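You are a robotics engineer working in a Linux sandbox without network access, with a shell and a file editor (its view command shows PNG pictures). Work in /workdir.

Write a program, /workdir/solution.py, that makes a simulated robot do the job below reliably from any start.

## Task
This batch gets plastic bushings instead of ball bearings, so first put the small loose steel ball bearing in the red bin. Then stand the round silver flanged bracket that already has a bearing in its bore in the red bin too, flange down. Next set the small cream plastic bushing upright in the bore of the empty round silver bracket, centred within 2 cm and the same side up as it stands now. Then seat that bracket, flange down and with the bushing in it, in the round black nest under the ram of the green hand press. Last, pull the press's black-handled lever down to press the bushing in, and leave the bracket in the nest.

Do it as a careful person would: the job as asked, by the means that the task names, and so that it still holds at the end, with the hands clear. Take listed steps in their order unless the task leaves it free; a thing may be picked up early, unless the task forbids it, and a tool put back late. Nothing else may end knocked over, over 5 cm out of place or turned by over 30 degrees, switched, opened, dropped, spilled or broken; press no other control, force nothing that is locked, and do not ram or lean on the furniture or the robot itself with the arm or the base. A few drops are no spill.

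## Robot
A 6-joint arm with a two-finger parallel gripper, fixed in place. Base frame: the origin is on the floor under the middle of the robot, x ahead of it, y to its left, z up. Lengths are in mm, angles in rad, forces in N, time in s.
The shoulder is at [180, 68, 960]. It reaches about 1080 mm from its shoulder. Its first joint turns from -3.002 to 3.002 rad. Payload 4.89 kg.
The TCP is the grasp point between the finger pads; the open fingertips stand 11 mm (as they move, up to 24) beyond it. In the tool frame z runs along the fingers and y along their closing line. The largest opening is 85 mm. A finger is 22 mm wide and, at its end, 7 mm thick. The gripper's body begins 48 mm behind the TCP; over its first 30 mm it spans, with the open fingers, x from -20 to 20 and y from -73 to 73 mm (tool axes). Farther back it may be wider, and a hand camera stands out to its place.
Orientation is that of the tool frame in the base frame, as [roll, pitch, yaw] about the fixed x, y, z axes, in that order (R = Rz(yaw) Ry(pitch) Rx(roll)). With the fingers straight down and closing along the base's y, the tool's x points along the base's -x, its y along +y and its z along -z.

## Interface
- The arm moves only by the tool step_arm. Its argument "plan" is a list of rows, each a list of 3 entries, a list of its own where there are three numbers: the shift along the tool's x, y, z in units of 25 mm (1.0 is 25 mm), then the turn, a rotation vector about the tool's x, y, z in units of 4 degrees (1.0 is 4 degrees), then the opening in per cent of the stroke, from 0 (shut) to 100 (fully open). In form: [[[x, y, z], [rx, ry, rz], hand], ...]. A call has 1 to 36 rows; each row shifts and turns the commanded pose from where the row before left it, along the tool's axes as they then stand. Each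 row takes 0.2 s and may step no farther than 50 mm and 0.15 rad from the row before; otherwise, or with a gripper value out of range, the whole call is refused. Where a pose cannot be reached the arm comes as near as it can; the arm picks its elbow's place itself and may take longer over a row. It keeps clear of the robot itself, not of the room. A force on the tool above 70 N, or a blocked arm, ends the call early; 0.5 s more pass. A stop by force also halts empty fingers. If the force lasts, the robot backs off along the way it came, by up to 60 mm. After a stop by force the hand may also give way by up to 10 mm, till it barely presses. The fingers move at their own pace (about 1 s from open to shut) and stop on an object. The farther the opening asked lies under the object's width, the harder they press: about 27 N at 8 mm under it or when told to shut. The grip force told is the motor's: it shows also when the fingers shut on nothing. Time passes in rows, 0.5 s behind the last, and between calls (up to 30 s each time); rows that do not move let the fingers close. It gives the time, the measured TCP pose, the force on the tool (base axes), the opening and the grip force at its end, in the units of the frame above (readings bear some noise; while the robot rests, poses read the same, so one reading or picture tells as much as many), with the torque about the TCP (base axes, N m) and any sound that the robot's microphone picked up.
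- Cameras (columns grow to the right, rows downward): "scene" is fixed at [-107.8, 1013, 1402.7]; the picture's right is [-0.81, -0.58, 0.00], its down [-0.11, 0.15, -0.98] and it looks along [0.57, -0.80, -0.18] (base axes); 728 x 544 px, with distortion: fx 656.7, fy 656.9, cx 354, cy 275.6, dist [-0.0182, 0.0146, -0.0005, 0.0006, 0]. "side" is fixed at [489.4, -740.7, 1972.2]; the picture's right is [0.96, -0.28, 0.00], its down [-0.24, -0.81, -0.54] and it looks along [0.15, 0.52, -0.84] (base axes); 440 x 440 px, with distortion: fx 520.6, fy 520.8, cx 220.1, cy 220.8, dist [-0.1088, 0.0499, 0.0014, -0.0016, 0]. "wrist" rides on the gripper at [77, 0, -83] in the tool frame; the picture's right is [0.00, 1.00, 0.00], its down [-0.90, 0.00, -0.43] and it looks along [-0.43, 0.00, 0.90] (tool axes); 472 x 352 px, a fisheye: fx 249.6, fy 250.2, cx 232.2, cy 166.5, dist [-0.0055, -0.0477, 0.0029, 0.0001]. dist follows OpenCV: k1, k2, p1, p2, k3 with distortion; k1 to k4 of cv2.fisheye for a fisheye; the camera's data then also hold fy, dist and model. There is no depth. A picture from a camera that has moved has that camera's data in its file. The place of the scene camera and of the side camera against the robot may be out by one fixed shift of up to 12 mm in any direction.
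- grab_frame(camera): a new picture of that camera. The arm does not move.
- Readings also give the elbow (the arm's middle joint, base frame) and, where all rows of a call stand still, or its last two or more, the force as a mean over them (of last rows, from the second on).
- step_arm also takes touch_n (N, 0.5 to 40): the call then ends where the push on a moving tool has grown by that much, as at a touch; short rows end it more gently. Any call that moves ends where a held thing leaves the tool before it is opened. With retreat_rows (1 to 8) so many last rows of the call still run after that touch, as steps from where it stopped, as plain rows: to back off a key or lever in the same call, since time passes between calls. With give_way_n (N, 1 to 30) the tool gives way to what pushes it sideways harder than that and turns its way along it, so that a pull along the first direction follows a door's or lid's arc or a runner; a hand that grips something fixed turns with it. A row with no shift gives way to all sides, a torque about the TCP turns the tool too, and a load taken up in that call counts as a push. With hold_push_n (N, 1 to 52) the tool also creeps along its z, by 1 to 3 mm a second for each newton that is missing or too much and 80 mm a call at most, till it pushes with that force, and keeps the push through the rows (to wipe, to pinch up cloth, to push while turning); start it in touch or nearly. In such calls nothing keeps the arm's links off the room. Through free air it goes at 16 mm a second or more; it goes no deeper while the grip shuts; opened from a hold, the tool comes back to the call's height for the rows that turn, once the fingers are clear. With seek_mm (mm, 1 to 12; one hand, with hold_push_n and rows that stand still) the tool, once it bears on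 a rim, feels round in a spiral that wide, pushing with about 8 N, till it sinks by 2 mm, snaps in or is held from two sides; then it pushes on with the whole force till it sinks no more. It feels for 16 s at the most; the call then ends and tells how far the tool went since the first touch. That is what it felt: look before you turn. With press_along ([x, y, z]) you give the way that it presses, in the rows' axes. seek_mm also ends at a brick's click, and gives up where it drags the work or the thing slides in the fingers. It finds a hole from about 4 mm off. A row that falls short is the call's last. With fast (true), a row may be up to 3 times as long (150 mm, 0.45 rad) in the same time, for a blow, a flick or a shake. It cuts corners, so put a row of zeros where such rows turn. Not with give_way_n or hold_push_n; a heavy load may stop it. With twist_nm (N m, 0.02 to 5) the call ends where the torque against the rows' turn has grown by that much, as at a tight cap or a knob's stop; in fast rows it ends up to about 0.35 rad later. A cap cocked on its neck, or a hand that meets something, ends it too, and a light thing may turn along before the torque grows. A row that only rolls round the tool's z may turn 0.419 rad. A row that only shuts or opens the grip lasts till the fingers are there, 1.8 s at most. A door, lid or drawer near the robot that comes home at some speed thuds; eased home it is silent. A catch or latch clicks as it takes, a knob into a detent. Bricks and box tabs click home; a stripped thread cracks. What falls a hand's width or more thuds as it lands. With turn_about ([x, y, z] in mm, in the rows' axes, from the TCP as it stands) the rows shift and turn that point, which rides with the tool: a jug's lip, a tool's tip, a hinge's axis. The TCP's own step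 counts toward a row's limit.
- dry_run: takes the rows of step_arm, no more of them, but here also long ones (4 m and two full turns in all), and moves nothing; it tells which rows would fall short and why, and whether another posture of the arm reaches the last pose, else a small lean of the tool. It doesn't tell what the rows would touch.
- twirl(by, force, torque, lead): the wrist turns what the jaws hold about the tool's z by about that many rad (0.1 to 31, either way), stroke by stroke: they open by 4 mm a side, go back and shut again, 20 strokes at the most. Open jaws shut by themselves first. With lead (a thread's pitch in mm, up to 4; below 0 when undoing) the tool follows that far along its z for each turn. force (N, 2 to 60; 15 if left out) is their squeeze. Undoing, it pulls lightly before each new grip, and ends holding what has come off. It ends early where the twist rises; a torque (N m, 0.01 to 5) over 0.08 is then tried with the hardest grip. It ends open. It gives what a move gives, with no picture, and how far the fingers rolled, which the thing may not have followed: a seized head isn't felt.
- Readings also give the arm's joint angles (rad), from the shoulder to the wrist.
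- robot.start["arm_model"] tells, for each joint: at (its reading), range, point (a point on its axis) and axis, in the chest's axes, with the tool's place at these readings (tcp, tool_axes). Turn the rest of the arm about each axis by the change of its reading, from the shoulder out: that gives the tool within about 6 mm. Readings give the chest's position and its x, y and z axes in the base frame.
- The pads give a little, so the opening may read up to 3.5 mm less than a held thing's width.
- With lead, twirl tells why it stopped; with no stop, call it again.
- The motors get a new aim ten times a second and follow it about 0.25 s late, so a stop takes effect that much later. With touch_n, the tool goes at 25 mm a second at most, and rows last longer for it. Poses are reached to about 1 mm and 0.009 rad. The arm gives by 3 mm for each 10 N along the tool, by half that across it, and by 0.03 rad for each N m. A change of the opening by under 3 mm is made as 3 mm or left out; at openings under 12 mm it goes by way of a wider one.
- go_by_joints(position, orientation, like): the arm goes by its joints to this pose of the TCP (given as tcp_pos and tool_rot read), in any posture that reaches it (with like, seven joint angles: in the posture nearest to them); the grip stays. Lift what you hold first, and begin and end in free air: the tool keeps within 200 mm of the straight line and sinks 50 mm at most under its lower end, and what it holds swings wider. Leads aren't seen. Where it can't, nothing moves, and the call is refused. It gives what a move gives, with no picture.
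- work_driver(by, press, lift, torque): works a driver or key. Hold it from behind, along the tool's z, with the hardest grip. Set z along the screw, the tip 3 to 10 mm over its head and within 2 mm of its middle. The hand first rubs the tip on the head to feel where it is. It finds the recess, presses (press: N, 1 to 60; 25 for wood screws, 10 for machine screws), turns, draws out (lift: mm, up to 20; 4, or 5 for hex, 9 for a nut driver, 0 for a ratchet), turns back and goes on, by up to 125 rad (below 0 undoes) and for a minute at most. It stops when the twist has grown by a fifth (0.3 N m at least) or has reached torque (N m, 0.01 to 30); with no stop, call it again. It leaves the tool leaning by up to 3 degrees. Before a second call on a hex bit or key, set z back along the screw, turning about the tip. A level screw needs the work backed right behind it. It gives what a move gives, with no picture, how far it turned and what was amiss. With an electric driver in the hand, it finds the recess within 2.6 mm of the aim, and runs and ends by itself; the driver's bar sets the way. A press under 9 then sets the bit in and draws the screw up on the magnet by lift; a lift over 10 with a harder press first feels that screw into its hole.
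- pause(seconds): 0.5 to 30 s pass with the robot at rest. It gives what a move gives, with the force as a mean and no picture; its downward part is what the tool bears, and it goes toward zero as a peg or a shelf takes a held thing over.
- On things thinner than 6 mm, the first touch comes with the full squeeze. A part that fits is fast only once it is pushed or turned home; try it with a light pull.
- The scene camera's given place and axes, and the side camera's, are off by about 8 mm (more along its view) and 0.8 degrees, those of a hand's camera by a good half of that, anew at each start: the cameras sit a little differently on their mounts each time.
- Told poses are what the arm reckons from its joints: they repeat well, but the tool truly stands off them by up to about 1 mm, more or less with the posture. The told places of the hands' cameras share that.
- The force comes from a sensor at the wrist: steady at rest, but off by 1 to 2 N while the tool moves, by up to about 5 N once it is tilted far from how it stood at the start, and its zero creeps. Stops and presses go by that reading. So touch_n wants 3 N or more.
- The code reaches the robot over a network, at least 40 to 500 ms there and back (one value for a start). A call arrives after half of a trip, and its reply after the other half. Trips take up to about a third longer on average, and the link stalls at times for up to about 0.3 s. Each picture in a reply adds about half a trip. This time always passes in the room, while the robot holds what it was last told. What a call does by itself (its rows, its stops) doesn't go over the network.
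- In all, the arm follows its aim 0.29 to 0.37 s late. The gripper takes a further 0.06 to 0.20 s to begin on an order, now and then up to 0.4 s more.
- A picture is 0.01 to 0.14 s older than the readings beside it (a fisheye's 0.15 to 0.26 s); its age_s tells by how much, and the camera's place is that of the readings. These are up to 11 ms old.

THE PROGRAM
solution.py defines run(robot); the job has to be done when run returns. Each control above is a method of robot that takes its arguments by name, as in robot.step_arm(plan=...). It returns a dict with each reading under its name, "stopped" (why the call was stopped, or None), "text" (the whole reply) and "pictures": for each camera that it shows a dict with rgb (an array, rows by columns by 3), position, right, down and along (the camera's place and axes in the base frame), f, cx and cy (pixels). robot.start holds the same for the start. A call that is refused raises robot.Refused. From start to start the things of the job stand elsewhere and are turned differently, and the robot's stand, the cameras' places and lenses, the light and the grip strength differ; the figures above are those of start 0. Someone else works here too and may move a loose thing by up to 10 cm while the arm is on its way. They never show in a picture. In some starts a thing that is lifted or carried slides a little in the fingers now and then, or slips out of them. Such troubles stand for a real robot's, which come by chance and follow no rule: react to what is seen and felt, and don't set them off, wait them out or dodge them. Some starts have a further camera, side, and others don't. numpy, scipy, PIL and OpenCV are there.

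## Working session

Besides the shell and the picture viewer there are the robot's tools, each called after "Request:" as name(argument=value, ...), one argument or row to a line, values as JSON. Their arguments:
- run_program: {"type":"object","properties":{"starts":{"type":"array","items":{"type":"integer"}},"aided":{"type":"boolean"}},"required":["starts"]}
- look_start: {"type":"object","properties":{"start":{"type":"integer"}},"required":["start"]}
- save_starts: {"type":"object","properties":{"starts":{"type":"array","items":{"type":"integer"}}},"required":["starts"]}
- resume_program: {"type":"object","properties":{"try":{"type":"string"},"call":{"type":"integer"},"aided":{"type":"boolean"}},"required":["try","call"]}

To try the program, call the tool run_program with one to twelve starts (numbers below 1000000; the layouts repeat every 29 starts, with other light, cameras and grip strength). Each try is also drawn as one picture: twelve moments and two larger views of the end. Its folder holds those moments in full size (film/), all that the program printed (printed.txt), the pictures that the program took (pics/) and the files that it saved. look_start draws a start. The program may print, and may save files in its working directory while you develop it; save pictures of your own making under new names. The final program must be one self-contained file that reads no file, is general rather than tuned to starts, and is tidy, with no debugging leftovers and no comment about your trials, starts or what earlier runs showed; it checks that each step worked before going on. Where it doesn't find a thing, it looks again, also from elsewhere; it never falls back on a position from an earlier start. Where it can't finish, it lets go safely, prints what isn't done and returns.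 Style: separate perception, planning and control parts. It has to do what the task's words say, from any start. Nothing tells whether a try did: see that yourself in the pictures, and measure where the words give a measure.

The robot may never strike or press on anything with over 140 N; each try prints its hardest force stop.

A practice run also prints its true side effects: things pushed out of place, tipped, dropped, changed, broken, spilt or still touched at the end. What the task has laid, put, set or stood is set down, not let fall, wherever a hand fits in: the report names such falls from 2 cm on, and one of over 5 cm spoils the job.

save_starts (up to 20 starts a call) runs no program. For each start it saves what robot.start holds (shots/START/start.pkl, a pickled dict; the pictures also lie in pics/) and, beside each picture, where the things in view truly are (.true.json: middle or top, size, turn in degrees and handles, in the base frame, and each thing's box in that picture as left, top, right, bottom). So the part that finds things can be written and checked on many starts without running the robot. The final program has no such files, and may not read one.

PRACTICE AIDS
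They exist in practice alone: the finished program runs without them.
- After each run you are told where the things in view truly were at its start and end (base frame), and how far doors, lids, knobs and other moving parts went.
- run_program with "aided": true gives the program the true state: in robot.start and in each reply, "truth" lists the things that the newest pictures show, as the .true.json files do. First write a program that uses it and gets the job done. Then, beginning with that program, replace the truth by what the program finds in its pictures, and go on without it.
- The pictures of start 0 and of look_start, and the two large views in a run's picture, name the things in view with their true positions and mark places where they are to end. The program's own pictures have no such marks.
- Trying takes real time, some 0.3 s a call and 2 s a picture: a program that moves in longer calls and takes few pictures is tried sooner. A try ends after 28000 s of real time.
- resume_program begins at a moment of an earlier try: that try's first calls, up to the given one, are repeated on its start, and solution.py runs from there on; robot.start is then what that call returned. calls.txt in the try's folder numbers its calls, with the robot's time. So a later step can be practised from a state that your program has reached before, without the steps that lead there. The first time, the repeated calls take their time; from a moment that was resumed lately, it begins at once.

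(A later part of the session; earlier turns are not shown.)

```bash
cd /workdir && cat src/d_control.py
```

```text
# ======================================================================================
# Control
# ======================================================================================

MAX_ROWS, ROW_SHIFT, ROW_TURN = 36, 25.0, 4 * DEG
LONGEST_SHIFT, LONGEST_TURN = 48.0, 0.145
TRAVEL_STRIDE, CARRY_STRIDE, GUARDED_STRIDE, FEELING_STRIDE = 38.0, 24.0, 5.0, 1.5
DEAD_BAND, DEAD_TURN = 1.2, 0.006      # how far the arm may rest from the pose it was told
GUARD_FORCE, TOUCH_FORCE, PRESS_FORCE = 7.0, 4.0, 26.0
CLOSEST_LOOK, CLOSE_LOOK, NEST_LOOK, WIDE_LOOK = 160.0, 205.0, 260.0, 330.0
HANDLE_WIDTHS = (22.0, 33.0)
NEST_PLAY = 5.5      # how far off the nest's middle a seated bracket may seem to be
LEVER_FREE, LEVER_PRESSING, LEVER_END = 80, 86, 94      # degrees; the ram meets the bushing at 87
ATTEMPTS, MOST_LEADS, MOST_TURNS = 8, 20, 5


class Arm:
    """Drives the robot along paths, and keeps track of the pose that it was last told."""

    def __init__(self, robot):
        self.robot, self.reading = robot, robot.start
        self.told_position, self.told_axes = self.position, self.axes
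        self.pose = make_pose(self.position, np.arctan2(-self.axes[1, 0], -self.axes[0, 0]))
        self.trail = self.pose[None]
        self.trim = np.zeros(3)
        self.opening = self.width
        self.gripped = 0.0       # the width of the part in the fingers, for as long as they have it

    @property
    def position(self):
        return np.array(self.reading["tcp_pos"], float)

    @property
    def axes(self):
        return Rotation.from_euler("xyz", self.reading["tool_rot"]).as_matrix()

    @property
    def width(self):
        return self.reading["gripper_width"]

    def send(self, poses, **options):
        """One call of the robot, with a row for each pose. Tells why it was stopped, if it was."""
        rows, grip = [], float(np.clip(100 * self.opening / STROKE, 0, 100))
        position, axes = self.told_position, self.told_axes
        for target, turned in zip(poses[:, :3] + self.trim, tool_axes(poses)):
            shift = limited(axes.T @ (target - position), LONGEST_SHIFT)
            turn = limited(Rotation.from_matrix(axes.T @ turned).as_rotvec(), LONGEST_TURN)
            rows.append([np.round(shift / ROW_SHIFT, 6).tolist(),
                         np.round(turn / ROW_TURN, 6).tolist(), grip])
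            position, axes = position + axes @ shift, axes @ Rotation.from_rotvec(turn).as_matrix()
        try:
            self.reading = self.robot.step_arm(plan=rows, **options)
        except self.robot.Refused as refusal:
            raise Trouble(f"a move was refused: {refusal}") from refusal
        stopped = self.reading["stopped"] or self.reckon(position, axes)
        if stopped:
            self.take_stock(sample_path([self.pose, *poses], 2.0, 0.01))
        else:
            self.pose = poses[-1]
        if self.width < self.gripped - 4 or "left the tool" in (stopped or ""):
            self.gripped = 0.0
            raise Trouble("the fingers have lost their hold")
        return stopped

    def reckon(self, position, axes):
        """Keep the told pose within the dead band of the measured one; tell if it is far off."""
        slack = position - self.position
        twist = Rotation.from_matrix(self.axes.T @ axes).as_rotvec()
        band = DEAD_BAND + 0.3 * np.linalg.norm(self.reading["ft_force"])
        turn = DEAD_TURN + 0.03 * np.linalg.norm(self.reading["ft_torque"])
        self.told_position = self.position + limited(slack, band)
        self.told_axes = self.axes @ Rotation.from_rotvec(limited(twist, turn)).as_matrix()
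        far_off = np.linalg.norm(slack) > band + 15 or np.linalg.norm(twist) > turn + 0.12
        return "the arm fell short" if far_off else None

    def nearest(self, path):
        """The index of the pose on a path that the tool is nearest to."""
        return int(np.argmin(np.linalg.norm(path[:, :3] - self.position, axis=1)
                             + 200 * np.linalg.norm(tool_axes(path) - self.axes, axis=(1, 2))))

    def take_stock(self, path):
        """After a stop, go on from where the tool got to."""
        self.told_position, self.told_axes, self.trim = self.position, self.axes, np.zeros(3)
        self.trail = path[:self.nearest(path) + 1]
        self.pose = make_pose(self.position, *self.trail[-1, 3:])

    def follow(self, corners, stride=TRAVEL_STRIDE, touch=None, smooth=False):
        """Move through the corners. With a touch force, tells whether a touch ended the move."""
        poses, corners = [self.pose], [self.pose, *corners]
        for start, end in zip(corners, corners[1:]):
            if np.abs(end - start).max() > 1e-6:
                poses.extend(sample_path([start, end], stride, 0.12)[1:])
                poses.extend([] if smooth else [end])
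        poses = np.array([*poses, corners[-1]])
        options = {"touch_n": touch} if touch else {}
        for first in range(0, len(poses), MAX_ROWS):
            stopped = self.send(poses[first:first + MAX_ROWS], **options)
            if not stopped:
                continue
            if touch and "as much as was asked" in stopped:
                return True
            self.send(self.trail[:-30:-4])
            raise Blocked(stopped)
        return False

    def approach(self, *corners):
        """Move slowly through what should be free air, and back if the hand meets something."""
        for corner in corners:
            start = self.pose
            if self.follow([corner], GUARDED_STRIDE, touch=GUARD_FORCE):
                self.follow([start], 2 * GUARDED_STRIDE)
                raise Trouble("the hand met something")

    def rise(self, height, stride=2 * GUARDED_STRIDE):
        self.follow([shifted(self.pose, height * UP)], stride)

    def settle(self):
        """Take up what the arm falls short of its pose, for the moves that follow."""
        for _ in range(2):
            miss = self.pose[:3] - self.position
            if np.linalg.norm(miss[:2]) > 0.3:
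                self.trim = np.clip(self.trim + miss * [1, 1, 0], -2.0, 2.0)
                self.follow([])

    def set_opening(self, opening):
        if abs(opening - self.opening) > 1:
            self.opening = opening
            self.send(self.pose[None])

    def shot(self):
        """A picture of the hand camera, taken when the arm has come to rest."""
        self.send(np.array([self.pose] * 2))
        picture = self.robot.grab_frame(camera="wrist")["pictures"]["wrist"]
        return Shot(picture, self.position, self.axes, self.width)


class Worker:
    """Moves about, looks for things, takes them and sets them down."""

    def __init__(self, robot):
        self.arm, self.scene = Arm(robot), Scene()
        self.planner = Planner(Kinematics(robot.start), self.scene)
        self.eyes = Eyes(self.scene)
        self.hold = None
        self.releases = []       # where parts have left the fingers, the latest first

    # ---- moving ----

    def load_spheres(self):
        return self.hold.spheres() if self.hold else np.zeros((0, 4))

    def spheres(self):
        return np.vstack([hand_spheres(self.arm.width), self.load_spheres()])

    def travel(self, goal):
        """Go to a pose by a free way. Returns the whole turns that its angles were changed by."""
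        arm = self.arm
        *free, end = self.planner.way(arm.pose, goal, self.spheres(), bool(self.hold))
        arm.trim = np.zeros(3)
        arm.follow(free, CARRY_STRIDE if self.hold else TRAVEL_STRIDE)
        if np.abs(end - arm.pose).max() > 1e-6:
            arm.approach(end)
        return end - goal

    def check_way_down(self, pose, without):
        """Make sure that nothing has come into the way since it was planned."""
        blocks = obstacles(self.scene, without)
        if (self.eyes.stray_red is not None
                or self.planner.room_along([self.arm.pose, pose], self.spheres(), blocks) < 1):
            raise Trouble("the way down is no longer free")

    # ---- looking ----

    def shot(self):
        return self.eyes.keep(self.arm.shot())

    def look(self):
        """Take a picture; each one also tells where the bin stands now."""
        view = self.eyes.view(self.shot(), self.load_spheres())
        self.eyes.watch_bin(view)
        return view

    def go_to_see(self, place, distance, slope=15 * DEG, turn=0.0):
        tilts = [self.hold.tilt] if self.hold else np.array([0, 15, 30, 45]) * DEG
        self.travel(self.planner.viewpoint(place, distance, self.spheres(), tilts, slope, turn))

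    def scan(self, place, turn):
        """Look over a stretch of the bench. Returns places where parts may stand."""
        self.go_to_see(place, WIDE_LOOK, 20 * DEG, turn)
        return [sighting.foot for sighting in self.eyes.sightings(self.look(), place, 230)]

    def inspect(self, place, expected=(), turn=0.0):
        """Note which part stands at a place. Returns places near it where others may stand."""
        if place[2] > BIN_FLOOR_Z:
            self.go_to_see(place, NEST_LOOK, 40 * DEG, turn)
        else:
            self.go_to_see(place, CLOSE_LOOK, 15 * DEG, turn)
        view = self.look()
        self.eyes.identify(view, place, expected)
        if any(kind in self.scene.parts for kind in expected):
            return []
        return [sighting.foot for sighting in self.eyes.sightings(view, place, 115)]

    def search(self, wanted, leads, lookouts):
        """Follow up leads, and look over the bench for more, till a wanted part is known."""
        parts, inspected = self.scene.parts, []
        while not any(kind in parts for kind in wanted):
            leads = [lead for lead in leads if all(np.linalg.norm(lead - place) > 15
                                                   for place in [*parts.values(), *inspected])]
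            if not leads and not lookouts or len(inspected) > MOST_LEADS:
                raise NotFound(f"the {wanted[0].label} was not found")
            with suppress(OutOfReach):
                if leads:
                    inspected.append(leads[0])
                    leads += self.inspect(leads[0])
                else:
                    leads = self.scan(*lookouts.pop(0))
        return leads

    def locate(self, *wanted):
        """Measure a part from close by, and search for it if it is not where it was."""
        parts = self.scene.parts
        if not any(kind in parts for kind in wanted):
            self.stand_up(wanted[0])
        last, leads = [parts.pop(kind) for kind in wanted if kind in parts][0], []
        for turn in (0.0, -90 * DEG):
            if not any(kind in parts for kind in wanted):
                leads += self.inspect(last, wanted, turn)
        self.search(wanted, leads, [(last, 0.0), (last, 90 * DEG), *self.planner.lookouts()])

    def examine(self, kind, place, distance, reach):
        """How a part lies near a place, as seen from three sides, or None."""
        self.scene.parts[kind.fallen], views = place, []
        for turn in np.array([20, -100, 140]) * DEG:
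            with suppress(OutOfReach):
                self.go_to_see(place, distance, 30 * DEG, turn)
                views.append(self.look())
        return self.eyes.lie(views, kind, place, reach) if views else None

    def find_fallen(self, kind):
        """Look for a part that may lie any way up, first where parts were last let go."""
        elsewhere = [place for place, turn in self.planner.lookouts() if not turn]
        for place in self.releases[:3] + elsewhere:
            lie = self.examine(kind, place, CLOSE_LOOK + 15, reach=100)
            if lie and (lie.lean or np.linalg.norm(lie.place - place) > 50):
                lie = self.examine(kind, lie.place, CLOSEST_LOOK, reach=0)
            if lie:
                self.scene.parts[kind.fallen] = lie.place
                return lie
        raise NotFound(f"the {kind.label} was not found")

    def find_bin(self):
        """Where the place of the bin is in doubt, look at it from above."""
        for place, turn in self.planner.lookouts()[::2]:
            red = self.eyes.stray_red
            if self.scene.bin and red is None:
                return
            self.go_to_see(place if red is None else red, 280, 10 * DEG, turn)
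            self.look()
        raise NotFound("the bin was not found")

    # ---- taking and setting down ----

    def take(self, kind, grasp):
        """Close in on a part, look at it again, grip it and lift it."""
        arm, parts = self.arm, self.scene.parts
        grasp = self.reach_over(kind, grasp)
        hover = hover_height(grasp[4]) * UP
        arm.approach(shifted(grasp, hover))
        foot = self.eyes.measure(self.look(), kind)
        grasp, parts[kind] = shifted(grasp, foot - parts[kind]), foot
        self.check_way_down(grasp, without=(kind,))
        arm.follow([shifted(grasp, hover)], GUARDED_STRIDE)
        arm.approach(grasp)
        self.grip(Hold(kind, grasp[4], arm.axes.T @ (foot - arm.position) * [1, 0, 1]))

    def reach_over(self, kind, grasp):
        """Bring the open hand over a grasp, and return that grasp as the arm will come to it."""
        if grasp is None:
            self.draw_out(kind)
            raise Trouble(f"the hand had no room to take the {kind.label}")
        self.arm.set_opening(kind.opening)
        return grasp + self.travel(shifted(grasp, SAFE_HEIGHT * UP))

    def draw_out(self, kind):
        """Draw a part out of a tight spot with the shut fingertips."""
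        arm, parts = self.arm, self.scene.parts
        pose, shift = self.planner.nudge(kind)
        arm.set_opening(0.0)
        pose = pose + self.travel(shifted(pose, SAFE_HEIGHT * UP))
        lowest = max(pose[2] - 12, parts[kind][2] + fingertip_reach(0) + 5)
        if arm.follow([shifted(pose, (min(lowest, pose[2]) - pose[2]) * UP)], 3.0, TOUCH_FORCE):
            arm.rise(-1.5)
        arm.follow([shifted(arm.pose, shift)], GUARDED_STRIDE, touch=3 * GUARD_FORCE)
        arm.rise(SAFE_HEIGHT - 20)
        arm.set_opening(kind.opening)
        parts[kind] = parts[kind] + shift
        self.releases.insert(0, parts[kind])
        self.doubt(kind)

    def doubt(self, kind):
        """Forget the place of a part that may have come to rest the wrong way up."""
        if kind is not BEARING:
            del self.scene.parts[kind]

    def grip(self, hold):
        arm, kind = self.arm, hold.kind
        arm.set_opening(0.0)
        if not kind.widths[0] <= arm.width <= kind.widths[1]:
            arm.set_opening(kind.opening)
            raise Trouble(f"the fingers missed the {kind.label}")
        self.hold, arm.gripped = hold, arm.width
        del self.scene.parts[kind]
        arm.rise(14, GUARDED_STRIDE)

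    def stand_up(self, kind):
        """Find a part that has fallen or gone missing, and turn it till it stands upright."""
        parts = self.scene.parts
        if self.hold:
            self.set_aside()
        for _ in range(MOST_TURNS):
            lie = self.find_fallen(kind)
            grasp, hold = self.planner.turning_grasp(kind.fallen, lie)
            if lie.lean < (1 if hold else 30) * DEG:
                parts[kind] = parts.pop(kind.fallen)
                return
            self.arm.approach(self.reach_over(kind.fallen, grasp))
            self.grip(hold)
            self.set_aside()
        raise Trouble(f"the {kind.label} does not stand upright")

    def feel_down(self, pose, start):
        """Lower the held part gently from a height over a pose; returns the height of the touch."""
        arm, near = self.arm, shifted(pose, start * UP)
        touched = (arm.pose[2] > near[2] + 1 and arm.follow([near], GUARDED_STRIDE, GUARD_FORCE)
                   or arm.follow([shifted(pose, -7 * UP)], FEELING_STRIDE, TOUCH_FORCE))
        if not touched:
            raise Trouble("nothing was felt under the part")
        return arm.position[2] - pose[2]

    def feel_for_seat(self, pose, start, seated, step):
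        """Lower the held part into a seat. Where it lands high, try around for a lower spot."""
        def height_at(spot):
            self.arm.rise(pose[2] + start - self.arm.pose[2], GUARDED_STRIDE)
            self.arm.follow([shifted(spot, start * UP)], GUARDED_STRIDE)
            self.arm.settle()
            return self.feel_down(spot, start)

        turns = pose[3] + np.array([0, 180, 90, 270, 45, 225, 135, 315]) * DEG
        spots, heights = [pose, *(shifted(pose, turn_z(turn) @ [step, 0, 0]) for turn in turns)], []
        for spot in spots:
            heights.append(height_at(spot))
            if heights[-1] <= seated or np.ptp(heights) > 4:
                break
        lowest = int(np.argmin(heights))
        return heights[-1] if lowest == len(heights) - 1 else height_at(spots[lowest])

    def let_go(self):
        """Open the fingers, and note the part under where it was held."""
        arm, hold, self.hold = self.arm, self.hold, None
        foot = arm.position + arm.axes @ hold.in_hand
        foot[2] = resting_height(self.scene, foot)
        self.scene.parts[hold.kind], arm.gripped = foot, 0.0
        self.releases.insert(0, foot)
        arm.set_opening(hold.kind.opening)

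    def set_aside(self, pose=None):
        """Stand the held part on an open spot of the bench, or at a pose right below."""
        if pose is None:
            pose = self.planner.bench_place(self.hold, self.arm.pose)
            pose = pose + self.travel(shifted(pose, HOVER * UP))
        self.feel_down(pose, 12)
        self.let_go()
        clear, _ = self.planner.lifted_clear(self.arm.pose, self.spheres(), obstacles(self.scene))
        self.arm.follow([clear], 2 * GUARDED_STRIDE)

    def tend_held_part(self):
        """Open the fingers if a part has slipped out of them; set it down if they hold it badly."""
        arm, hold = self.arm, self.hold
        if not hold or arm.gripped and hold.kind.upright:
            return
        arm.follow([])
        if arm.gripped:
            self.set_aside()
        elif arm.width < 8:
            self.let_go()
        else:
            arm.gripped = arm.width
            hold.in_hand -= arm.axes.T @ ((BOSS_HEIGHT - hold.kind.tip_height) * UP)
            self.set_aside(self.planner.place_below(hold, arm.pose))
        self.doubt(hold.kind)


class Job(Worker):
    """The steps of the job. Each one checks its result and can be tried again."""

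    def find_station(self):
        """Find the press, and with it the bench; then measure it from nearer and nearer."""
        arm, eyes, scene = self.arm, self.eyes, self.scene
        arm.set_opening(STROKE)
        if not scene.press:
            self.look_round()
        self.travel(self.planner.overview())
        eyes.press_shots = [self.shot()]
        press = scene.press
        scene.press, score = find_press(eyes.view(eyes.press_shots[0]), press.origin, 70, 4,
                                        press.yaw + np.arange(-7, 8) * DEG)
        if score < 0.5:
            scene.press = press
            raise Trouble("the press does not show well")
        for slope, turn in np.array([(40, 0), (35, -60)]) * DEG:
            self.go_to_see(scene.press.to_base([0, 0, NEST_Z]), NEST_LOOK + 10, slope, turn)
            eyes.press_shots.append(self.shot())
        eyes.measure_station()

    def look_round(self):
        """Look for the press from high up, turning the arm about its foot till it shows."""
        arm, foot = self.arm, self.planner.arm.base * [1, 1, 0]
        start, turned = arm.pose, 0
        for turn in (0, 30, 60, 90, -30, -60, 0):
            arm.follow([make_pose(foot + turn_z(angle) @ (start[:3] - foot), start[3] + angle)
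                        for angle in np.linspace(turned, turn, 9) * DEG], smooth=True)
            press, score = find_press(self.eyes.view(self.shot()), foot, 1150, 10,
                                      np.arange(0, 360, 5) * DEG)
            turned = turn
            if score > 0.55:
                self.scene.press = press
                return
        raise NotFound("the press was not found")

    def survey(self):
        """Find the bin and all four parts."""
        self.scene.parts.clear()
        lookouts = self.planner.lookouts()
        leads = [lead for lookout in lookouts[:3] for lead in self.scan(*lookout)]
        self.find_bin()
        lookouts = lookouts[3:]
        for kind in KINDS:
            leads = self.search((kind,), leads, lookouts)
        self.eyes.measure_station()

    def put_in_bin(self, kind):
        arm, planner, scene = self.arm, self.planner, self.scene
        self.find_bin()
        if not self.hold:
            self.locate(kind)
            grasp = planner.grasp(kind, planner.bin_places)
            if grasp is None and in_bin(scene, scene.parts[kind]):
                return
            self.take(kind, grasp)
        pose = planner.choose(*planner.bin_places(self.hold), arm.pose)
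        if pose is None:
            self.set_aside()
            raise Trouble("the hand has no room in the bin")
        pose = pose + self.travel(shifted(pose, SAFE_HEIGHT * UP))
        self.look()
        if not self.eyes.bin_in_sight:
            self.eyes.stray_red = scene.bin.origin + BIN_RIM_Z * UP
        if not in_bin(scene, arm.position + arm.axes @ self.hold.in_hand):
            raise Trouble("the bin has moved")
        self.check_way_down(pose, without=())
        if self.feel_down(pose, 12) > 20:
            raise Trouble("something is in the way in the bin")
        self.let_go()
        arm.rise(SAFE_HEIGHT)
        self.locate(kind)
        if not in_bin(scene, scene.parts[kind]):
            raise Trouble(f"the {kind.label} is not in the bin")

    def fit_bushing(self):
        arm, planner, parts = self.arm, self.planner, self.scene.parts
        self.locate(EMPTY, FITTED)
        if FITTED in parts:
            parts.pop(BUSHING, None)
            return
        self.find_bin()
        if not self.hold:
            self.locate(BUSHING)
            self.take(BUSHING, planner.grasp(BUSHING, planner.bore_places))
        pose = planner.choose(*planner.bore_places(self.hold), arm.pose)
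        if pose is None:
            self.set_aside()
            raise Trouble("the hand has no room at the empty bracket")
        pose = pose + self.travel(shifted(pose, HOVER * UP))
        foot = self.eyes.measure(self.look(), EMPTY)
        pose, parts[EMPTY] = shifted(pose, foot - parts[EMPTY]), foot
        self.check_way_down(pose, without=(EMPTY,))
        arm.follow([shifted(pose, HOVER * UP)], GUARDED_STRIDE)
        arm.approach(shifted(pose, 17 * UP))
        if self.feel_for_seat(pose, 17, seated=5.0, step=1.3) > 5.0:
            raise Trouble("the bushing does not go into the bore")
        self.let_go()
        del parts[BUSHING]
        arm.rise(SAFE_HEIGHT)
        self.locate(EMPTY, FITTED)
        if FITTED not in parts:
            raise Trouble("the bushing is not in the bore")

    def bracket_in_nest(self):
        """Look at the bracket; tells whether it sits in the nest."""
        self.locate(EMPTY, FITTED)
        if FITTED not in self.scene.parts:
            raise Undone("the bushing has left the bracket")
        return np.abs(self.scene.press.to_local(self.scene.parts[FITTED])[:2]).max() < NEST_PLAY

    def seat_bracket(self):
        arm, planner = self.arm, self.planner
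        if not self.hold:
            if self.bracket_in_nest():
                return
            self.find_bin()
            grasp = planner.grasp(FITTED, tilts=[NEST_TILT])
            self.take(FITTED, planner.grasp(FITTED) if grasp is None else grasp)
        if self.hold.tilt != NEST_TILT:
            self.set_aside()
            raise Trouble("the bracket had to be moved to where the hand has room")
        poses = planner.nest_approach(self.hold)
        _, seated, away = poses + self.travel(poses[0])
        arm.approach(shifted(seated, NEST_HOVER * UP))
        self.feel_for_seat(seated, NEST_HOVER, seated=3.5, step=3.5)
        self.let_go()
        lifted = shifted(arm.pose, 9 * UP)
        arm.follow([lifted, backed_off(lifted, 25), away], GUARDED_STRIDE)
        if not self.bracket_in_nest():
            raise Trouble("the bracket is not in the nest")

    def pull_lever(self):
        arm, planner = self.arm, self.planner
        arc = planner.lever_arc(np.arange(LEVER_END + 1) * DEG, *planner.lever_grip())
        arm.set_opening(HANDLE_OPENING)
        arc += self.travel(backed_off(arc[0], HANDLE_STANDOFF))
        standoff = arm.pose
        arm.approach(arc[0])
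        try:
            arm.set_opening(0.0)
            self.check_handle()
            arm.follow(arc[4:LEVER_FREE + 1:4], CARRY_STRIDE, smooth=True)
            arm.follow(arc[LEVER_FREE + 1:], 2.5, touch=PRESS_FORCE, smooth=True)
            self.check_handle()
            if arm.nearest(arc) < LEVER_PRESSING:
                raise Trouble("the lever stopped short")
        finally:
            arm.follow([*arc[:arm.nearest(arc)][::-4], arc[0]], CARRY_STRIDE, smooth=True)
            arm.set_opening(HANDLE_OPENING)
            arm.follow([standoff], 2 * GUARDED_STRIDE)
        if not self.bracket_in_nest():
            raise Undone("the bracket has left the nest")

    def check_handle(self):
        if not HANDLE_WIDTHS[0] < self.arm.width < HANDLE_WIDTHS[1]:
            raise Trouble("the handle is not in the fingers")

    def recover(self, trouble, count):
        """Get ready to try a step again, with other choices each further time."""
        self.planner.padding += 7 * isinstance(trouble, Blocked)
        self.planner.variety = min(max(count - 1, 0), 3)

    def withdraw(self):
        """Set down what is still held, and take the hand away from the work."""
        self.planner.padding = self.planner.variety = 0.0
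        for count in range(2, 5):
            try:
                self.tend_held_part()
                if self.hold:
                    self.set_aside()
                if self.scene.press:
                    self.travel(self.planner.overview())
                return
            except Trouble as trouble:
                print(f"Trying to withdraw the hand: {trouble}.")
                self.recover(trouble, count)


def run(robot):
    job = Job(robot)
    steps = [("find the press", job.find_station),
             ("find the bin and the parts", job.survey),
             ("put the ball bearing in the bin", lambda: job.put_in_bin(BEARING)),
             ("stand the loaded bracket in the bin", lambda: job.put_in_bin(LOADED)),
             ("set the bushing in the empty bracket", job.fit_bushing),
             ("seat the bracket in the nest", job.seat_bracket),
             ("press the bushing in", job.pull_lever)]
    done, troubles = 0, [0] * len(steps)
    while done < len(steps) and max(troubles) < ATTEMPTS:
        name, step = steps[done]
        try:
            job.tend_held_part()
            step()
            done += 1
            job.planner.padding = job.planner.variety = 0.0
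        except Trouble as trouble:
            print(f"Trying to {name}: {trouble}.")
            troubles[done] += trouble.attempts_used
            job.recover(trouble, troubles[done])
            done -= isinstance(trouble, Undone)
    job.withdraw()
    left = "; ".join(name for name, _ in steps[done:])
    print(f"Not done: {left}." if left else "The job is done.")
```

```bash
cd /workdir && cat src/c_planning.py
```

```text
# ======================================================================================
# Planning
# ======================================================================================
# A pose is [x, y, z, heading, tilt, roll] of the TCP. With no tilt the fingers point down;
# a tilt leans them forward along the heading, with the camera trailing below; the roll turns
# the tool about its own axis. Paths run straight in these six numbers, so that a held part
# stays upright between two poses of equal tilt.

FINGERS_DOWN = np.diag([-1.0, 1.0, -1.0])
TRAVEL_MARGIN = 16.0     # room kept around the robot on its way
WORK_MARGIN = 3.0        # room kept around the hand at a part
HOVER = 34.0             # height of the last look over a place
SAFE_HEIGHT = 97.0       # at this height over a place the hand and its load clear the bin
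DESCENT = (15, HOVER, 60, SAFE_HEIGHT)
NEST_HOVER = NEST_RIM + 11
NEST_TILT = 45 * DEG     # keeps the hand clear of both the bench and the ram
GRASP_TILTS = np.array([0, 8, 15, 22, -8, -15, -22, 30, -30, 38, -38, 45]) * DEG
TURNING_TILTS = np.arange(-62, 51, 8) * DEG
HANDLE_OPENING, HANDLE_STANDOFF = 56.0, 75.0


def make_pose(position, heading, tilt=0.0, roll=0.0):
    return np.array([*position, heading, tilt, roll], float)


def shifted(pose, shift):
    return pose + np.concatenate([shift, np.zeros(3)])


def backed_off(pose, distance):
    return shifted(pose, -distance * tool_axes(pose)[:, 2])


def hover_height(tilt):
    """The height of the last look over a part; a leaning hand looks from higher up."""
    return np.interp(tilt, [15 * DEG, NEST_TILT], [HOVER, SAFE_HEIGHT])


def tool_axes(poses):
    poses = np.asarray(poses)
    angles = poses[..., 3:] * [1, -1, -1]
    return Rotation.from_euler("ZYZ", angles).as_matrix() @ FINGERS_DOWN


def poses_from_axes(positions, axes):
    """Poses for a run of well tilted tool frames, with no jumps in their angles."""
    heading, tilt, roll = Rotation.from_matrix(axes @ FINGERS_DOWN).as_euler("ZYZ").T
    angles = np.column_stack([wrap(heading + np.pi), tilt, wrap(np.pi - roll)])
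    return np.hstack([positions, np.unwrap(angles, axis=0)])


def sample_path(corners, stride, turn):
    """Poses along a path, at most a stride and a turn apart."""
    poses = [corners[0]]
    for start, end in zip(corners, corners[1:]):
        change = end - start
        count = max(np.linalg.norm(change[:3]) / stride, np.abs(change[3:]).sum() / turn, 1)
        poses.extend(np.linspace(start, end, int(np.ceil(count)) + 1)[1:])
    return np.array(poses)


@dataclass
class Hold:
    """A held part."""
    kind: Kind
    tilt: float              # the hand's tilt for setting it down
    in_hand: np.ndarray      # its foot in the tool's frame
    lean: float = 0.0        # how far it still leans forward at that tilt

    def pose(self, foot, heading):
        """The pose that puts the part on a given spot."""
        pose = make_pose(foot + self.kind.radius * abs(np.sin(self.lean)) * UP, heading, self.tilt)
        return shifted(pose, -tool_axes(pose) @ self.in_hand)

    def spheres(self):
        """Spheres that fill the part, in the tool's frame."""
        points = np.vstack([circle(12) * (self.kind.radius - 4) + 4 * UP,
                            circle(12) * 6 + (self.kind.height - 4) * UP])
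        upright = tool_axes(make_pose(np.zeros(3), 0.0, self.tilt + self.lean))
        return np.column_stack([points @ upright + self.in_hand, np.full(len(points), 4.0)])


def planned_hold(kind, tilt, off_middle):
    """A hold that puts the lowest corner of the fingertips at the part's gripping height."""
    corner = 10.0 * np.clip(tilt / (30 * DEG), -1, 1)
    lowest = np.array([corner, 0.0, fingertip_reach(np.mean(kind.widths))])
    rise = kind.tip_height + (11.0 - abs(corner)) * abs(np.sin(tilt))
    upright = tool_axes(make_pose(np.zeros(3), 0.0, tilt))
    return Hold(kind, tilt, lowest + np.array([off_middle, 0.0, -rise]) @ upright)


def turning_hold(kind, in_hand, upright):
    """The hold that sets a part down as near to its upright tilt as the bench lets the hand go."""
    body = np.array([sphere for sphere in hand_spheres(kind.opening) if sphere[3] > 10])
    for tilt in np.linspace(upright, 0, 60):
        hold = Hold(kind, tilt, in_hand, upright - tilt)
        pose = hold.pose(np.zeros(3), 0.0)
        if (pose[2] + body[:, :3] @ tool_axes(pose)[2] - body[:, 3]).min() > WORK_MARGIN + 2:
            break
    return hold


class Kinematics:
    """The arm in the posture it starts in: elbow up, wrist beside the forearm."""

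    def __init__(self, start):
        model = start["arm_model"]
        base, shoulder, _, elbow, wrist, knuckle, flange = np.array(model["point"], float)
        sideways, outward = np.array(model["axis"][1]), -np.array(model["axis"][5])
        self.base = np.array(start["chest position"]) + base
        self.upper_arm = np.linalg.norm(np.cross(elbow - shoulder, sideways))
        self.forearm = np.linalg.norm(np.cross(wrist - elbow, sideways))
        self.offsets = [(point - base) @ sideways for point in (shoulder, elbow, knuckle)]
        self.wrist_link = (flange - knuckle) @ outward
        self.tool_length = (model["tcp"] - knuckle) @ np.array(model["tool_axes"][2])
        self.limits = np.delete(np.array(model["range"]), 2, axis=0) + [0.12, -0.12]
        self.limits[2, 0] = 0.3                      # elbow short of stretched
        self.limits[4] = 0.35, 2.52                  # wrist neither straight nor against the hand

    def solve(self, poses):
        """Joint angles, whether they are allowed, and spheres that fill the arm's links."""
        axes = tool_axes(poses)
        centre = poses[:, :3] - self.tool_length * axes[:, :, 2] - self.base
        spread = self.offsets[2] / np.maximum(np.hypot(centre[:, 0], centre[:, 1]), 1e-6)
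        swing = wrap(np.arctan2(centre[:, 1], centre[:, 0]) - np.arcsin(np.minimum(spread, 1)))
        radial = np.column_stack([np.cos(swing), np.sin(swing), np.zeros(len(swing))])
        sideways = np.cross(UP, radial)
        outward = unit(np.cross(axes[:, :, 2], sideways))
        knuckle = centre - self.wrist_link * outward
        out, high = (knuckle * radial).sum(1), knuckle[:, 2]
        fold = ((out ** 2 + high ** 2 - self.upper_arm ** 2 - self.forearm ** 2)
                / (2 * self.upper_arm * self.forearm))
        bend = np.arccos(np.clip(fold, -1, 1))
        lean = np.arctan2(out, high) - np.arctan2(
            self.forearm * np.sin(bend), self.upper_arm + self.forearm * np.cos(bend))
        pitch = np.arctan2(-outward[:, 2], (outward * radial).sum(1))
        joints = np.column_stack([
            swing, lean, bend, wrap(lean + bend - pitch - 1.8) + 1.8,
            np.arccos(np.clip((axes[:, :, 2] * sideways).sum(1), -1, 1)),
            np.arctan2((axes[:, :, 1] * outward).sum(1), -(axes[:, :, 0] * outward).sum(1))])
        allowed = ((joints > self.limits[:, 0]) & (joints < self.limits[:, 1])).all(1)
        allowed &= spread < 0.7

        upper = self.upper_arm * (np.sin(lean)[:, None] * radial + np.cos(lean)[:, None] * UP)
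        shoulder, elbow = self.offsets[0] * sideways, upper + self.offsets[1] * sideways
        wrist = knuckle + (self.offsets[1] - self.offsets[2]) * sideways
        links = [(shoulder + upper / 2, shoulder + upper, 4, 72), (elbow, elbow, 1, 72),
                 (elbow, wrist + 22 * unit(wrist - elbow), 10, 61),
                 (wrist - 12 * sideways, knuckle + 12 * sideways, 5, 51),
                 (knuckle - 16 * outward, centre + 4 * outward, 4, 50),
                 (centre - 18 * axes[:, :, 2], centre + 20 * axes[:, :, 2], 2, 50)]
        centres = np.concatenate([np.linspace(a, b, n, axis=1) for a, b, n, _ in links], axis=1)
        radii = np.concatenate([np.full(n, radius) for _, _, n, radius in links])
        return joints, allowed, centres + self.base, radii

    def is_smooth(self, poses):
        """Whether no joint jumps between poses that follow each other closely."""
        return np.abs(np.diff(self.solve(poses)[0], axis=0)).max(initial=0) <= 0.45

    def unwound(self, pose, like):
        """The same pose, its angles chosen so that the last joint need not pass its stop."""
        joints = self.solve(np.array([pose, like]))[0]
        pose = pose.copy()
        pose[5] = like[5] + wrap(pose[5] - like[5])
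        wound = [q[5] - q[0] + p[3] - p[5] for q, p in zip(joints, (pose, like))]
        pose[3] -= 2 * np.pi * np.round((wound[0] - wound[1]) / (2 * np.pi))
        return pose

    def bearing_of(self, point):
        """The heading that points from the robot to a place."""
        return np.arctan2(point[1] - self.base[1], point[0] - self.base[0])


class Planner:
    """Chooses grasps, places and ways that the arm reaches with room to spare."""

    def __init__(self, kinematics, scene):
        self.arm, self.scene = kinematics, scene
        self.random = np.random.default_rng(0)
        self.padding = 0.0       # more room around the arm's links, once they have been blocked
        self.variety = 0.0       # how far to stray from the best choice, once that has failed

    def room(self, poses, spheres, blocks, floor=None):
        """The least gap around the robot at each pose; far below zero where out of reach."""
        poses = np.atleast_2d(poses)
        gaps = np.full(len(poses), -1000.0)
        _, allowed, links, link_radii = self.arm.solve(poses)
        for chosen in np.array_split(np.flatnonzero(allowed), 1 + allowed.sum() // 400):
            if not len(chosen):
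                continue
            hand = (poses[chosen, None, :3]
                    + spheres[:, :3] @ tool_axes(poses[chosen]).transpose(0, 2, 1))
            centres = np.concatenate([hand, links[chosen]], axis=1)
            radii = np.concatenate([spheres[:, 3], link_radii + self.padding])
            gap = distance_to_blocks(centres, radii, blocks)
            to_forearm = np.linalg.norm(hand[:, ::6, None] - links[chosen, None, :13], axis=3)
            gap = np.minimum(gap, to_forearm.min((1, 2)) - 80)
            headroom = centres[..., 2] - radii - BENCH_Z
            if floor is None:
                headroom = headroom[:, radii > 10]
            gaps[chosen] = np.minimum(gap, headroom.min(1) + (floor or 0.0))
        return gaps

    def room_along(self, corners, spheres, blocks):
        poses = sample_path(corners, 12.0, 0.08)
        return self.room(poses, spheres, blocks).min() if self.arm.is_smooth(poses) else -1000.0

    def room_in_descent(self, poses, spheres, blocks, heights):
        """The least gap on the way straight down to each pose."""
        gaps = self.room(poses, spheres, blocks)
        for height in heights:
            open_ = gaps > 0
            if open_.any():
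                above = shifted(poses[open_], height * UP)
                gaps[open_] = np.minimum(gaps[open_], self.room(above, spheres, blocks))
        return gaps

    def merit(self, poses, gaps, enough=14.0):
        """Favours room, then an upright hand, a bent elbow and an unwound wrist."""
        joints = self.arm.solve(poses)[0]
        merit = (np.minimum(gaps, enough) - 0.12 * np.abs(poses[:, 4]) / DEG
                 - 14 * np.maximum(0.65 - joints[:, 2], 0) - 0.7 * np.abs(joints[:, 5]))
        merit += self.random.normal(0, self.variety, len(poses))
        return np.where(gaps >= WORK_MARGIN, merit, -np.inf)

    # ---- ways ----

    def lifted_clear(self, pose, spheres, blocks):
        """The lowest pose straight over this one that has room to travel."""
        stack = np.array([shifted(pose, height * UP) for height in np.arange(0, 170, 8.0)])
        gaps = self.room(stack, spheres, blocks, floor=0.0)
        blocked = np.flatnonzero(gaps < min(gaps[0], WORK_MARGIN) - 2)
        gaps = np.minimum(gaps[:blocked[0]] if len(blocked) else gaps, TRAVEL_MARGIN + 3)
        best = int(np.argmax(gaps - 0.5 * np.arange(len(gaps))))
        return stack[best], gaps[best]

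    def way(self, start, goal, spheres, loaded=False):
        """Corners of a free path between two poses; a load is kept low and over the bench."""
        blocks, goal = obstacles(self.scene), self.arm.unwound(goal, start)
        ends = [self.lifted_clear(pose, spheres, blocks) for pose in (start, goal)]
        (first, first_gap), (last, last_gap) = ends
        if last_gap < WORK_MARGIN:
            raise OutOfReach("the place is out of reach")

        def length(corners):
            steps = np.diff(corners, axis=0)
            legs = np.count_nonzero(np.abs(steps).sum(1) > 1)
            return np.linalg.norm(steps[:, :3], axis=1).sum() + 12 * legs

        def overhang(corners):
            depths = self.scene.press.to_local(corners[:, :3])[:, 0]
            return max(BENCH_DEPTH[0] + 25 - depths.min(), depths.max() - BENCH_DEPTH[1] + 25, 0)

        def roomy(poses):
            """Near an end that is tight, less room will do."""
            near = [gap - 1 + 0.05 * np.linalg.norm(poses[:, :3] - end[:3], axis=1)
                    for end, gap in ends]
            usual = np.clip(min(first_gap, last_gap) - 2, 10, TRAVEL_MARGIN)
            margins = np.minimum(np.minimum(*near), usual)
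            return (self.room(poses, spheres, blocks, floor=0.0) >= margins).all()

        heads = [[first, *self.low_leg(first, last, spheres, blocks)]] * loaded + [[first]]
        limits = [overhang(np.array([first, last]))] * loaded + [np.inf]
        searches = self.plain_detours, self.random_detours
        for limit, detours, head in product(limits, searches, heads):
            ways = [np.array([*head, *between, last]) for between in detours(head[-1], last)]
            for corners in sorted(ways, key=length):
                if overhang(corners) <= limit + 1 and roomy(corners):
                    poses = sample_path(corners, 12.0, 0.08)
                    if self.arm.is_smooth(poses) and roomy(poses):
                        return [start, *corners, goal]
        raise OutOfReach("no free way was found")

    def low_leg(self, first, last, spheres, blocks):
        """A level stretch toward a higher pose, as far as there is room, and the rise after it."""
        low = np.linspace(first, last, 30)
        high = low.copy()
        low[:, 2], high[:, 2] = first[2], max(first[2], last[2])
        leeway = bin_leeway(self.scene) if in_bin(self.scene, last[:3]) else []
        gaps = self.room(low, spheres, [*blocks, *leeway], floor=0.0)
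        free = np.logical_and.accumulate(gaps >= TRAVEL_MARGIN)
        free &= self.room(high, spheres, blocks) >= TRAVEL_MARGIN
        end = np.flatnonzero(free).max(initial=0)
        return [low[end], high[end]]

    def plain_detours(self, first, last):
        """Ways that rise, draw back from the press and the shelf, or do both."""
        press = self.scene.press

        def moved(pose, height, depth):
            u, v, z = press.to_local(pose[:3])
            return make_pose(press.to_base([min(u, depth), v, max(z, height)]), *pose[3:])

        yield []
        for height in (0, 835, 865, 895, 930, 980):
            for depth in (np.inf, 40, -20, -62, -120, -200, -280):
                rise, sink = moved(first, height, np.inf), moved(last, height, np.inf)
                out, back = moved(first, height, depth), moved(last, height, depth)
                yield from ([rise, out, back, sink], [rise, out, sink], [rise, back, sink])

    def random_detours(self, first, last):
        for _ in range(250):
            between = [first + share * (last - first) for share in np.sort(self.random.random(2))]
            for pose in between:
                pose[:4] += self.random.normal([0, 0, 60, 0], [130, 130, 80, 0.4])
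            yield between

    # ---- grasps and places ----

    def headings(self, hold, foot, without=()):
        """Poses that hold a part on a spot, and their merits."""
        headings = self.arm.bearing_of(foot) + np.arange(-180, 180, 7.5) * DEG
        poses = np.array([hold.pose(foot, heading) for heading in headings])
        blocks = obstacles(self.scene, without=(hold.kind, *without))
        gaps = self.room_in_descent(poses, hand_spheres(hold.kind.opening), blocks, DESCENT)
        eyes = poses[:, :3] + hover_height(hold.tilt) * UP + tool_axes(poses) @ HAND_CAMERA
        return poses, self.merit(poses, gaps) - self.hidden(foot, eyes, hold.kind.radius + 2)

    def bore_places(self, hold):
        """Poses that hold the bushing as deep in the bore as the fingers go, and their merits."""
        foot = self.scene.parts[EMPTY] + (BOSS_HEIGHT - BUSHING.tip_height) * UP
        return self.headings(hold, foot, without=(EMPTY,))

    def bin_places(self, hold):
        """Poses that stand a held part on a free spot in the bin, and their merits."""
        kind, scene = hold.kind, self.scene
        span = BIN_INNER - kind.radius - 12
        spots = scene.bin.to_base([(u, v, BIN_FLOOR_Z) for u in np.linspace(-span[0], span[0], 7)
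                                   for v in np.linspace(-span[1], span[1], 5)])
        for other, foot in scene.parts.items():
            if other is not kind:
                spots = spots[np.linalg.norm(spots - foot, axis=1) > 46]
        turned = np.array([hold.pose(np.zeros(3), scene.bin.yaw + turn)
                           for turn in np.arange(0, 360, 15) * DEG])
        poses = np.concatenate([shifted(turned, spot) for spot in spots])
        spheres = np.vstack([hand_spheres(kind.opening), hold.spheres()])
        blocks = obstacles(scene, without=(kind,))
        gaps = self.room_in_descent(poses, spheres, blocks, (40, SAFE_HEIGHT))
        # The bearing leaves the middle free for the bracket.
        central = np.linalg.norm(scene.bin.to_local(spots)[:, :2], axis=1) < 30
        crowding = np.repeat(8 * central * (kind is BEARING), len(turned))
        return poses, self.merit(poses, gaps, enough=18.0) - crowding

    def place_below(self, hold, start):
        """The pose that stands a held part right under where it is, if there is room."""
        foot = start[:3] + tool_axes(start) @ hold.in_hand
        pose = shifted(start, (resting_height(self.scene, foot) - foot[2]) * UP)
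        spheres = np.vstack([hand_spheres(hold.kind.opening), hold.spheres()])
        gaps = self.room(sample_path([start, pose], 6.0, 0.08), spheres, obstacles(self.scene))
        free = gaps.min() > min(gaps[0] - 1, 1)
        return pose if free and over_bench(self.scene.press, foot, (-25, 0)) else None

    def bench_place(self, hold, start):
        """A pose that stands a held part on an open spot of the bench, before the shelf."""
        spots = self.scene.press.to_base([(u, v, BENCH_Z) for u in (-30, 10, 50)
                                          for v in range(150, 620, 30)])
        blocks = obstacles(self.scene, without=(hold.kind,))
        gaps = room_around(spots + 6 * UP, blocks, horizon=110.0)
        gaps = np.minimum(gaps, self.scene.press.to_local(spots)[:, 0] - BENCH_DEPTH[0])
        order = np.argsort(0.03 * np.linalg.norm(spots - start[:3], axis=1) - gaps)
        for spot in spots[order][gaps[order] > hold.kind.radius + 15]:
            pose = self.choose(*self.headings(hold, spot), start)
            if pose is not None:
                return pose
        raise Trouble("there is no open spot on the bench")

    def wrist_turns(self, poses, others):
        """How far the wrist's joints turn, all told, from each pose to each of the others."""
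        wrists, other_wrists = (self.arm.solve(group)[0][:, 3:] for group in (poses, others))
        return np.abs(wrists[:, None] - other_wrists).sum(2)

    def choose(self, poses, merits, start):
        """The best of some poses to go to from a given one, or None."""
        merits = merits - 1.5 * self.wrist_turns(poses, start[None])[:, 0]
        return poses[np.argmax(merits)] if np.isfinite(merits.max()) else None

    def grasp(self, kind, places=None, tilts=GRASP_TILTS):
        """The grasp that does best for taking the part and for setting it down, or None."""
        best, best_merit = None, -np.inf
        for off_middle, tilt in product((0, 5, -5, 8, -8), tilts):
            if off_middle and abs(tilt) > 20 * DEG:
                continue
            hold = planned_hold(kind, tilt, off_middle)
            poses, merits = self.headings(hold, self.scene.parts[kind])
            merits = merits - 1.2 * abs(off_middle)
            if places and merits.max() > best_merit:
                goals, goal_merits = places(hold)
                merits = np.max(np.minimum(merits[:, None], goal_merits)
                                - 1.5 * self.wrist_turns(poses, goals), axis=1)
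            if merits.max() > best_merit:
                best, best_merit = poses[np.argmax(merits)], merits.max()
        return best

    def turning_grasp(self, kind, lie):
        """The grasp that lets the hand turn a fallen part nearest to upright, and its hold."""
        headings, tilts, depths, off_middle = np.array([
            (heading, *others) for heading, *others
            in product(np.arange(0, 360, 7.5) * DEG, TURNING_TILTS, (0.5, 3, 6), (0, 6, -6))
            if abs(lie.axis @ [-np.sin(heading), np.cos(heading), 0]) < 0.26]).T
        poses = np.column_stack([np.zeros((len(tilts), 3)), headings, tilts, np.zeros(len(tilts))])
        axes, reach = tool_axes(poses), fingertip_reach(2 * kind.radius) - depths
        rim = lie.foot + np.mean(kind.discs[0][1:]) * lie.axis
        poses[:, :3] = rim - off_middle[:, None] * axes[:, :, 0] - reach[:, None] * axes[:, :, 2]
        across, forward = axes[:, :, 1] @ lie.axis, np.cross(axes[:, :, 1], UP) @ lie.axis
        uprights = wrap(tilts + np.arctan2(forward, lie.axis[2]))
        unturned = np.abs(uprights - np.clip(uprights, -62 * DEG, 45 * DEG))

        gaps = self.room_in_descent(poses, hand_spheres(kind.opening),
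                                    obstacles(self.scene, without=(kind,)), DESCENT)
        shut = self.room(poses, hand_spheres(2 * kind.radius), [], floor=BENCH_Z - lie.level)
        merits = (self.merit(poses, np.where(shut > 2.5, gaps, 0), enough=8.0) + 0.7 * depths
                  - 0.4 * unturned / DEG - 15 * np.abs(across) - 0.8 * np.abs(off_middle))
        best = np.argmax(merits)
        if not np.isfinite(merits[best]):
            return None, None
        return poses[best], turning_hold(kind, (lie.foot - poses[best, :3]) @ axes[best],
                                         uprights[best])

    def nudge(self, kind):
        """A pose of the shut fingers behind or on a part, and a shift toward open room."""
        place, blocks = self.scene.parts[kind], obstacles(self.scene, without=(kind,))
        spots = place + circle(24)[:, None] * np.arange(10, 61, 10)[:, None]
        gaps = room_around(spots + 7 * UP, blocks, horizon=70.0)
        gaps *= over_bench(self.scene.press, spots, (-40, -20))
        way = np.argmax(gaps.sum(1))
        shift = spots[way, max(np.argmax(gaps[way]), 1)] - place

        options = list(product(np.arange(0, 360, 15) * DEG, GRASP_TILTS[:10], (0, 0.5, 1.0, 1.6)))
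        poses = np.array([backed_off(make_pose(
            place - behind * kind.radius * unit(shift) + (6 if behind > 1 else kind.height) * UP,
            heading, tilt), fingertip_reach(0)) for heading, tilt, behind in options])
        gaps = np.minimum(*(self.room_in_descent(ends, hand_spheres(0), blocks, DESCENT)
                            for ends in (poses, shifted(poses, shift))))
        merits = self.merit(poses, gaps, enough=8.0) + 8 * np.array(options)[:, 2]
        if not np.isfinite(merits.max()):
            raise Trouble(f"the hand has no room to reach the {kind.label}")
        return poses[np.argmax(merits)], shift

    def nest_approach(self, hold):
        """Poses beside the press, seated in the nest, and drawn back from it."""
        press, spheres = self.scene.press, hand_spheres(FITTED.opening)
        blocks = obstacles(self.scene, without=(FITTED,))
        best, best_merit = None, -np.inf
        for offset, entry in product(np.arange(-60, 31, 10) * DEG, np.array([95, 125, 180]) * DEG):
            heading = press.yaw + offset
            seated = hold.pose(press.to_base([0, 0, NEST_Z]), heading)
            over = shifted(seated, NEST_HOVER * UP)
            beside = shifted(over, turn_z(press.yaw + entry) @ [105, 0, 0])
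            away = shifted(over, turn_z(heading) @ [-125, 0, 8])
            if self.room_along([seated, over, away], spheres, blocks) > WORK_MARGIN:
                gap = self.room_along([beside, over], spheres, blocks)
                merit = self.merit(seated[None], np.array([gap]))[0] - 3 * abs(offset) - 4 * entry
                if merit > best_merit:
                    best, best_merit = np.array([beside, seated, away]), merit
        if best is None:
            raise Trouble("the hand cannot reach the nest")
        return best

    def lever_arc(self, angles, around, slant, flip):
        """Poses that turn with the handle, with one finger before it and one behind."""
        press = self.scene.press
        swings = Rotation.from_rotvec(np.outer(LEVER_LEAN - angles, [0, 1, 0])).as_matrix()
        pointing = turn_z(-around) @ [np.sin(slant), 0.0, -np.cos(slant)]
        closing = turn_z(-around) @ [0.0, flip, 0.0]
        grip = np.column_stack([np.cross(closing, pointing), closing, pointing])
        positions = press.to_base(LEVER_PIVOT + swings @ (HANDLE_REACH * UP + 2 * pointing))
        return poses_from_axes(positions, turn_z(press.yaw) @ swings @ grip)

    def lever_grip(self):
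        """How far round the handle, how slanted and which side up the hand holds it."""
        blocks, spheres = obstacles(self.scene, lever=False), hand_spheres(HANDLE_OPENING)
        best, best_merit = None, -np.inf
        for grip in product(np.arange(35, 76, 5) * DEG, np.arange(70, 91, 5) * DEG, (1, -1)):
            arc = self.lever_arc(np.linspace(0, LEVER_TRAVEL, 11), *grip)
            corners = np.array([backed_off(arc[0], HANDLE_STANDOFF), *arc])
            joints, allowed = self.arm.solve(corners)[:2]
            merit = grip[0] + 1.5 * min(joints[:, 2].min(), 0.7) + np.sin(joints[:, 4]).min()
            merit -= max(np.abs(joints[:, 5]).max() - 2.5, 0)
            if allowed.all() and merit > best_merit:
                if self.room_along(corners, spheres, blocks) > 12:
                    best, best_merit = grip, merit
        if best is None:
            raise Trouble("the arm cannot follow the lever")
        return best

    # ---- places to look from ----

    def hidden(self, target, eyes, radius):
        """How far tall things reach into the view of a round place, from each of some eyes."""
        blocks = obstacles(self.scene, without=self.scene.parts)
        tall = blocks[blocks[:, 2] + blocks[:, 5] > target[2] + 20]
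        sight = np.linspace(target + 4 * UP, eyes, 30, axis=1)[:, 1:]
        return np.maximum(radius - room_around(sight, tall).min(1), 0)

    def viewpoint(self, target, distance, spheres, tilts, slope, turn):
        """A pose with a clear view of a place, at about a given distance, slope and heading."""
        offsets, tilts, aims, farther = np.array(list(product(
            np.arange(-150, 151, 15) * DEG, tilts, np.arange(5, 36, 10) * DEG, (0, 40, 90)))).T
        headings, slopes = self.scene.press.yaw + turn + offsets, tilts + aims
        eyes = target + (distance + farther[:, None]) * np.column_stack([
            -np.sin(slopes) * np.cos(headings), -np.sin(slopes) * np.sin(headings), np.cos(slopes)])
        poses = np.column_stack([eyes, headings, tilts, np.zeros(len(eyes))])
        poses[:, :3] -= tool_axes(poses) @ HAND_CAMERA

        blocks = obstacles(self.scene)
        costs = np.abs(offsets) + 2 * np.abs(slopes - slope) + np.abs(tilts) + farther / 30
        costs += 0.15 * self.hidden(target, eyes, 26)
        costs += self.random.normal(0, 0.2 * self.variety, len(costs))
        costs[self.room(poses, spheres, blocks, floor=0.0) < TRAVEL_MARGIN + 4] = np.inf
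        if np.isinf(costs.min()):
            raise OutOfReach("there is no place to look from")
        return poses[np.argmin(costs)]

    def lookouts(self):
        """Places on the bench to search, each with a heading to look at it from."""
        spots = [(70, 150), (70, 340), (70, 530), (20, -170), (70, 720), (210, 480), (210, 250),
                 (170, 60), (50, -350)]
        return [(self.scene.press.to_base([u, v, BENCH_Z]), turn * DEG)
                for turn in (0, 70, -70) for u, v in spots]

    def overview(self):
        """A pose well clear of everything, with the press and the bench's edge in sight."""
        return make_pose(self.scene.press.to_base([-200, 200, 1170]), self.scene.press.yaw)
```

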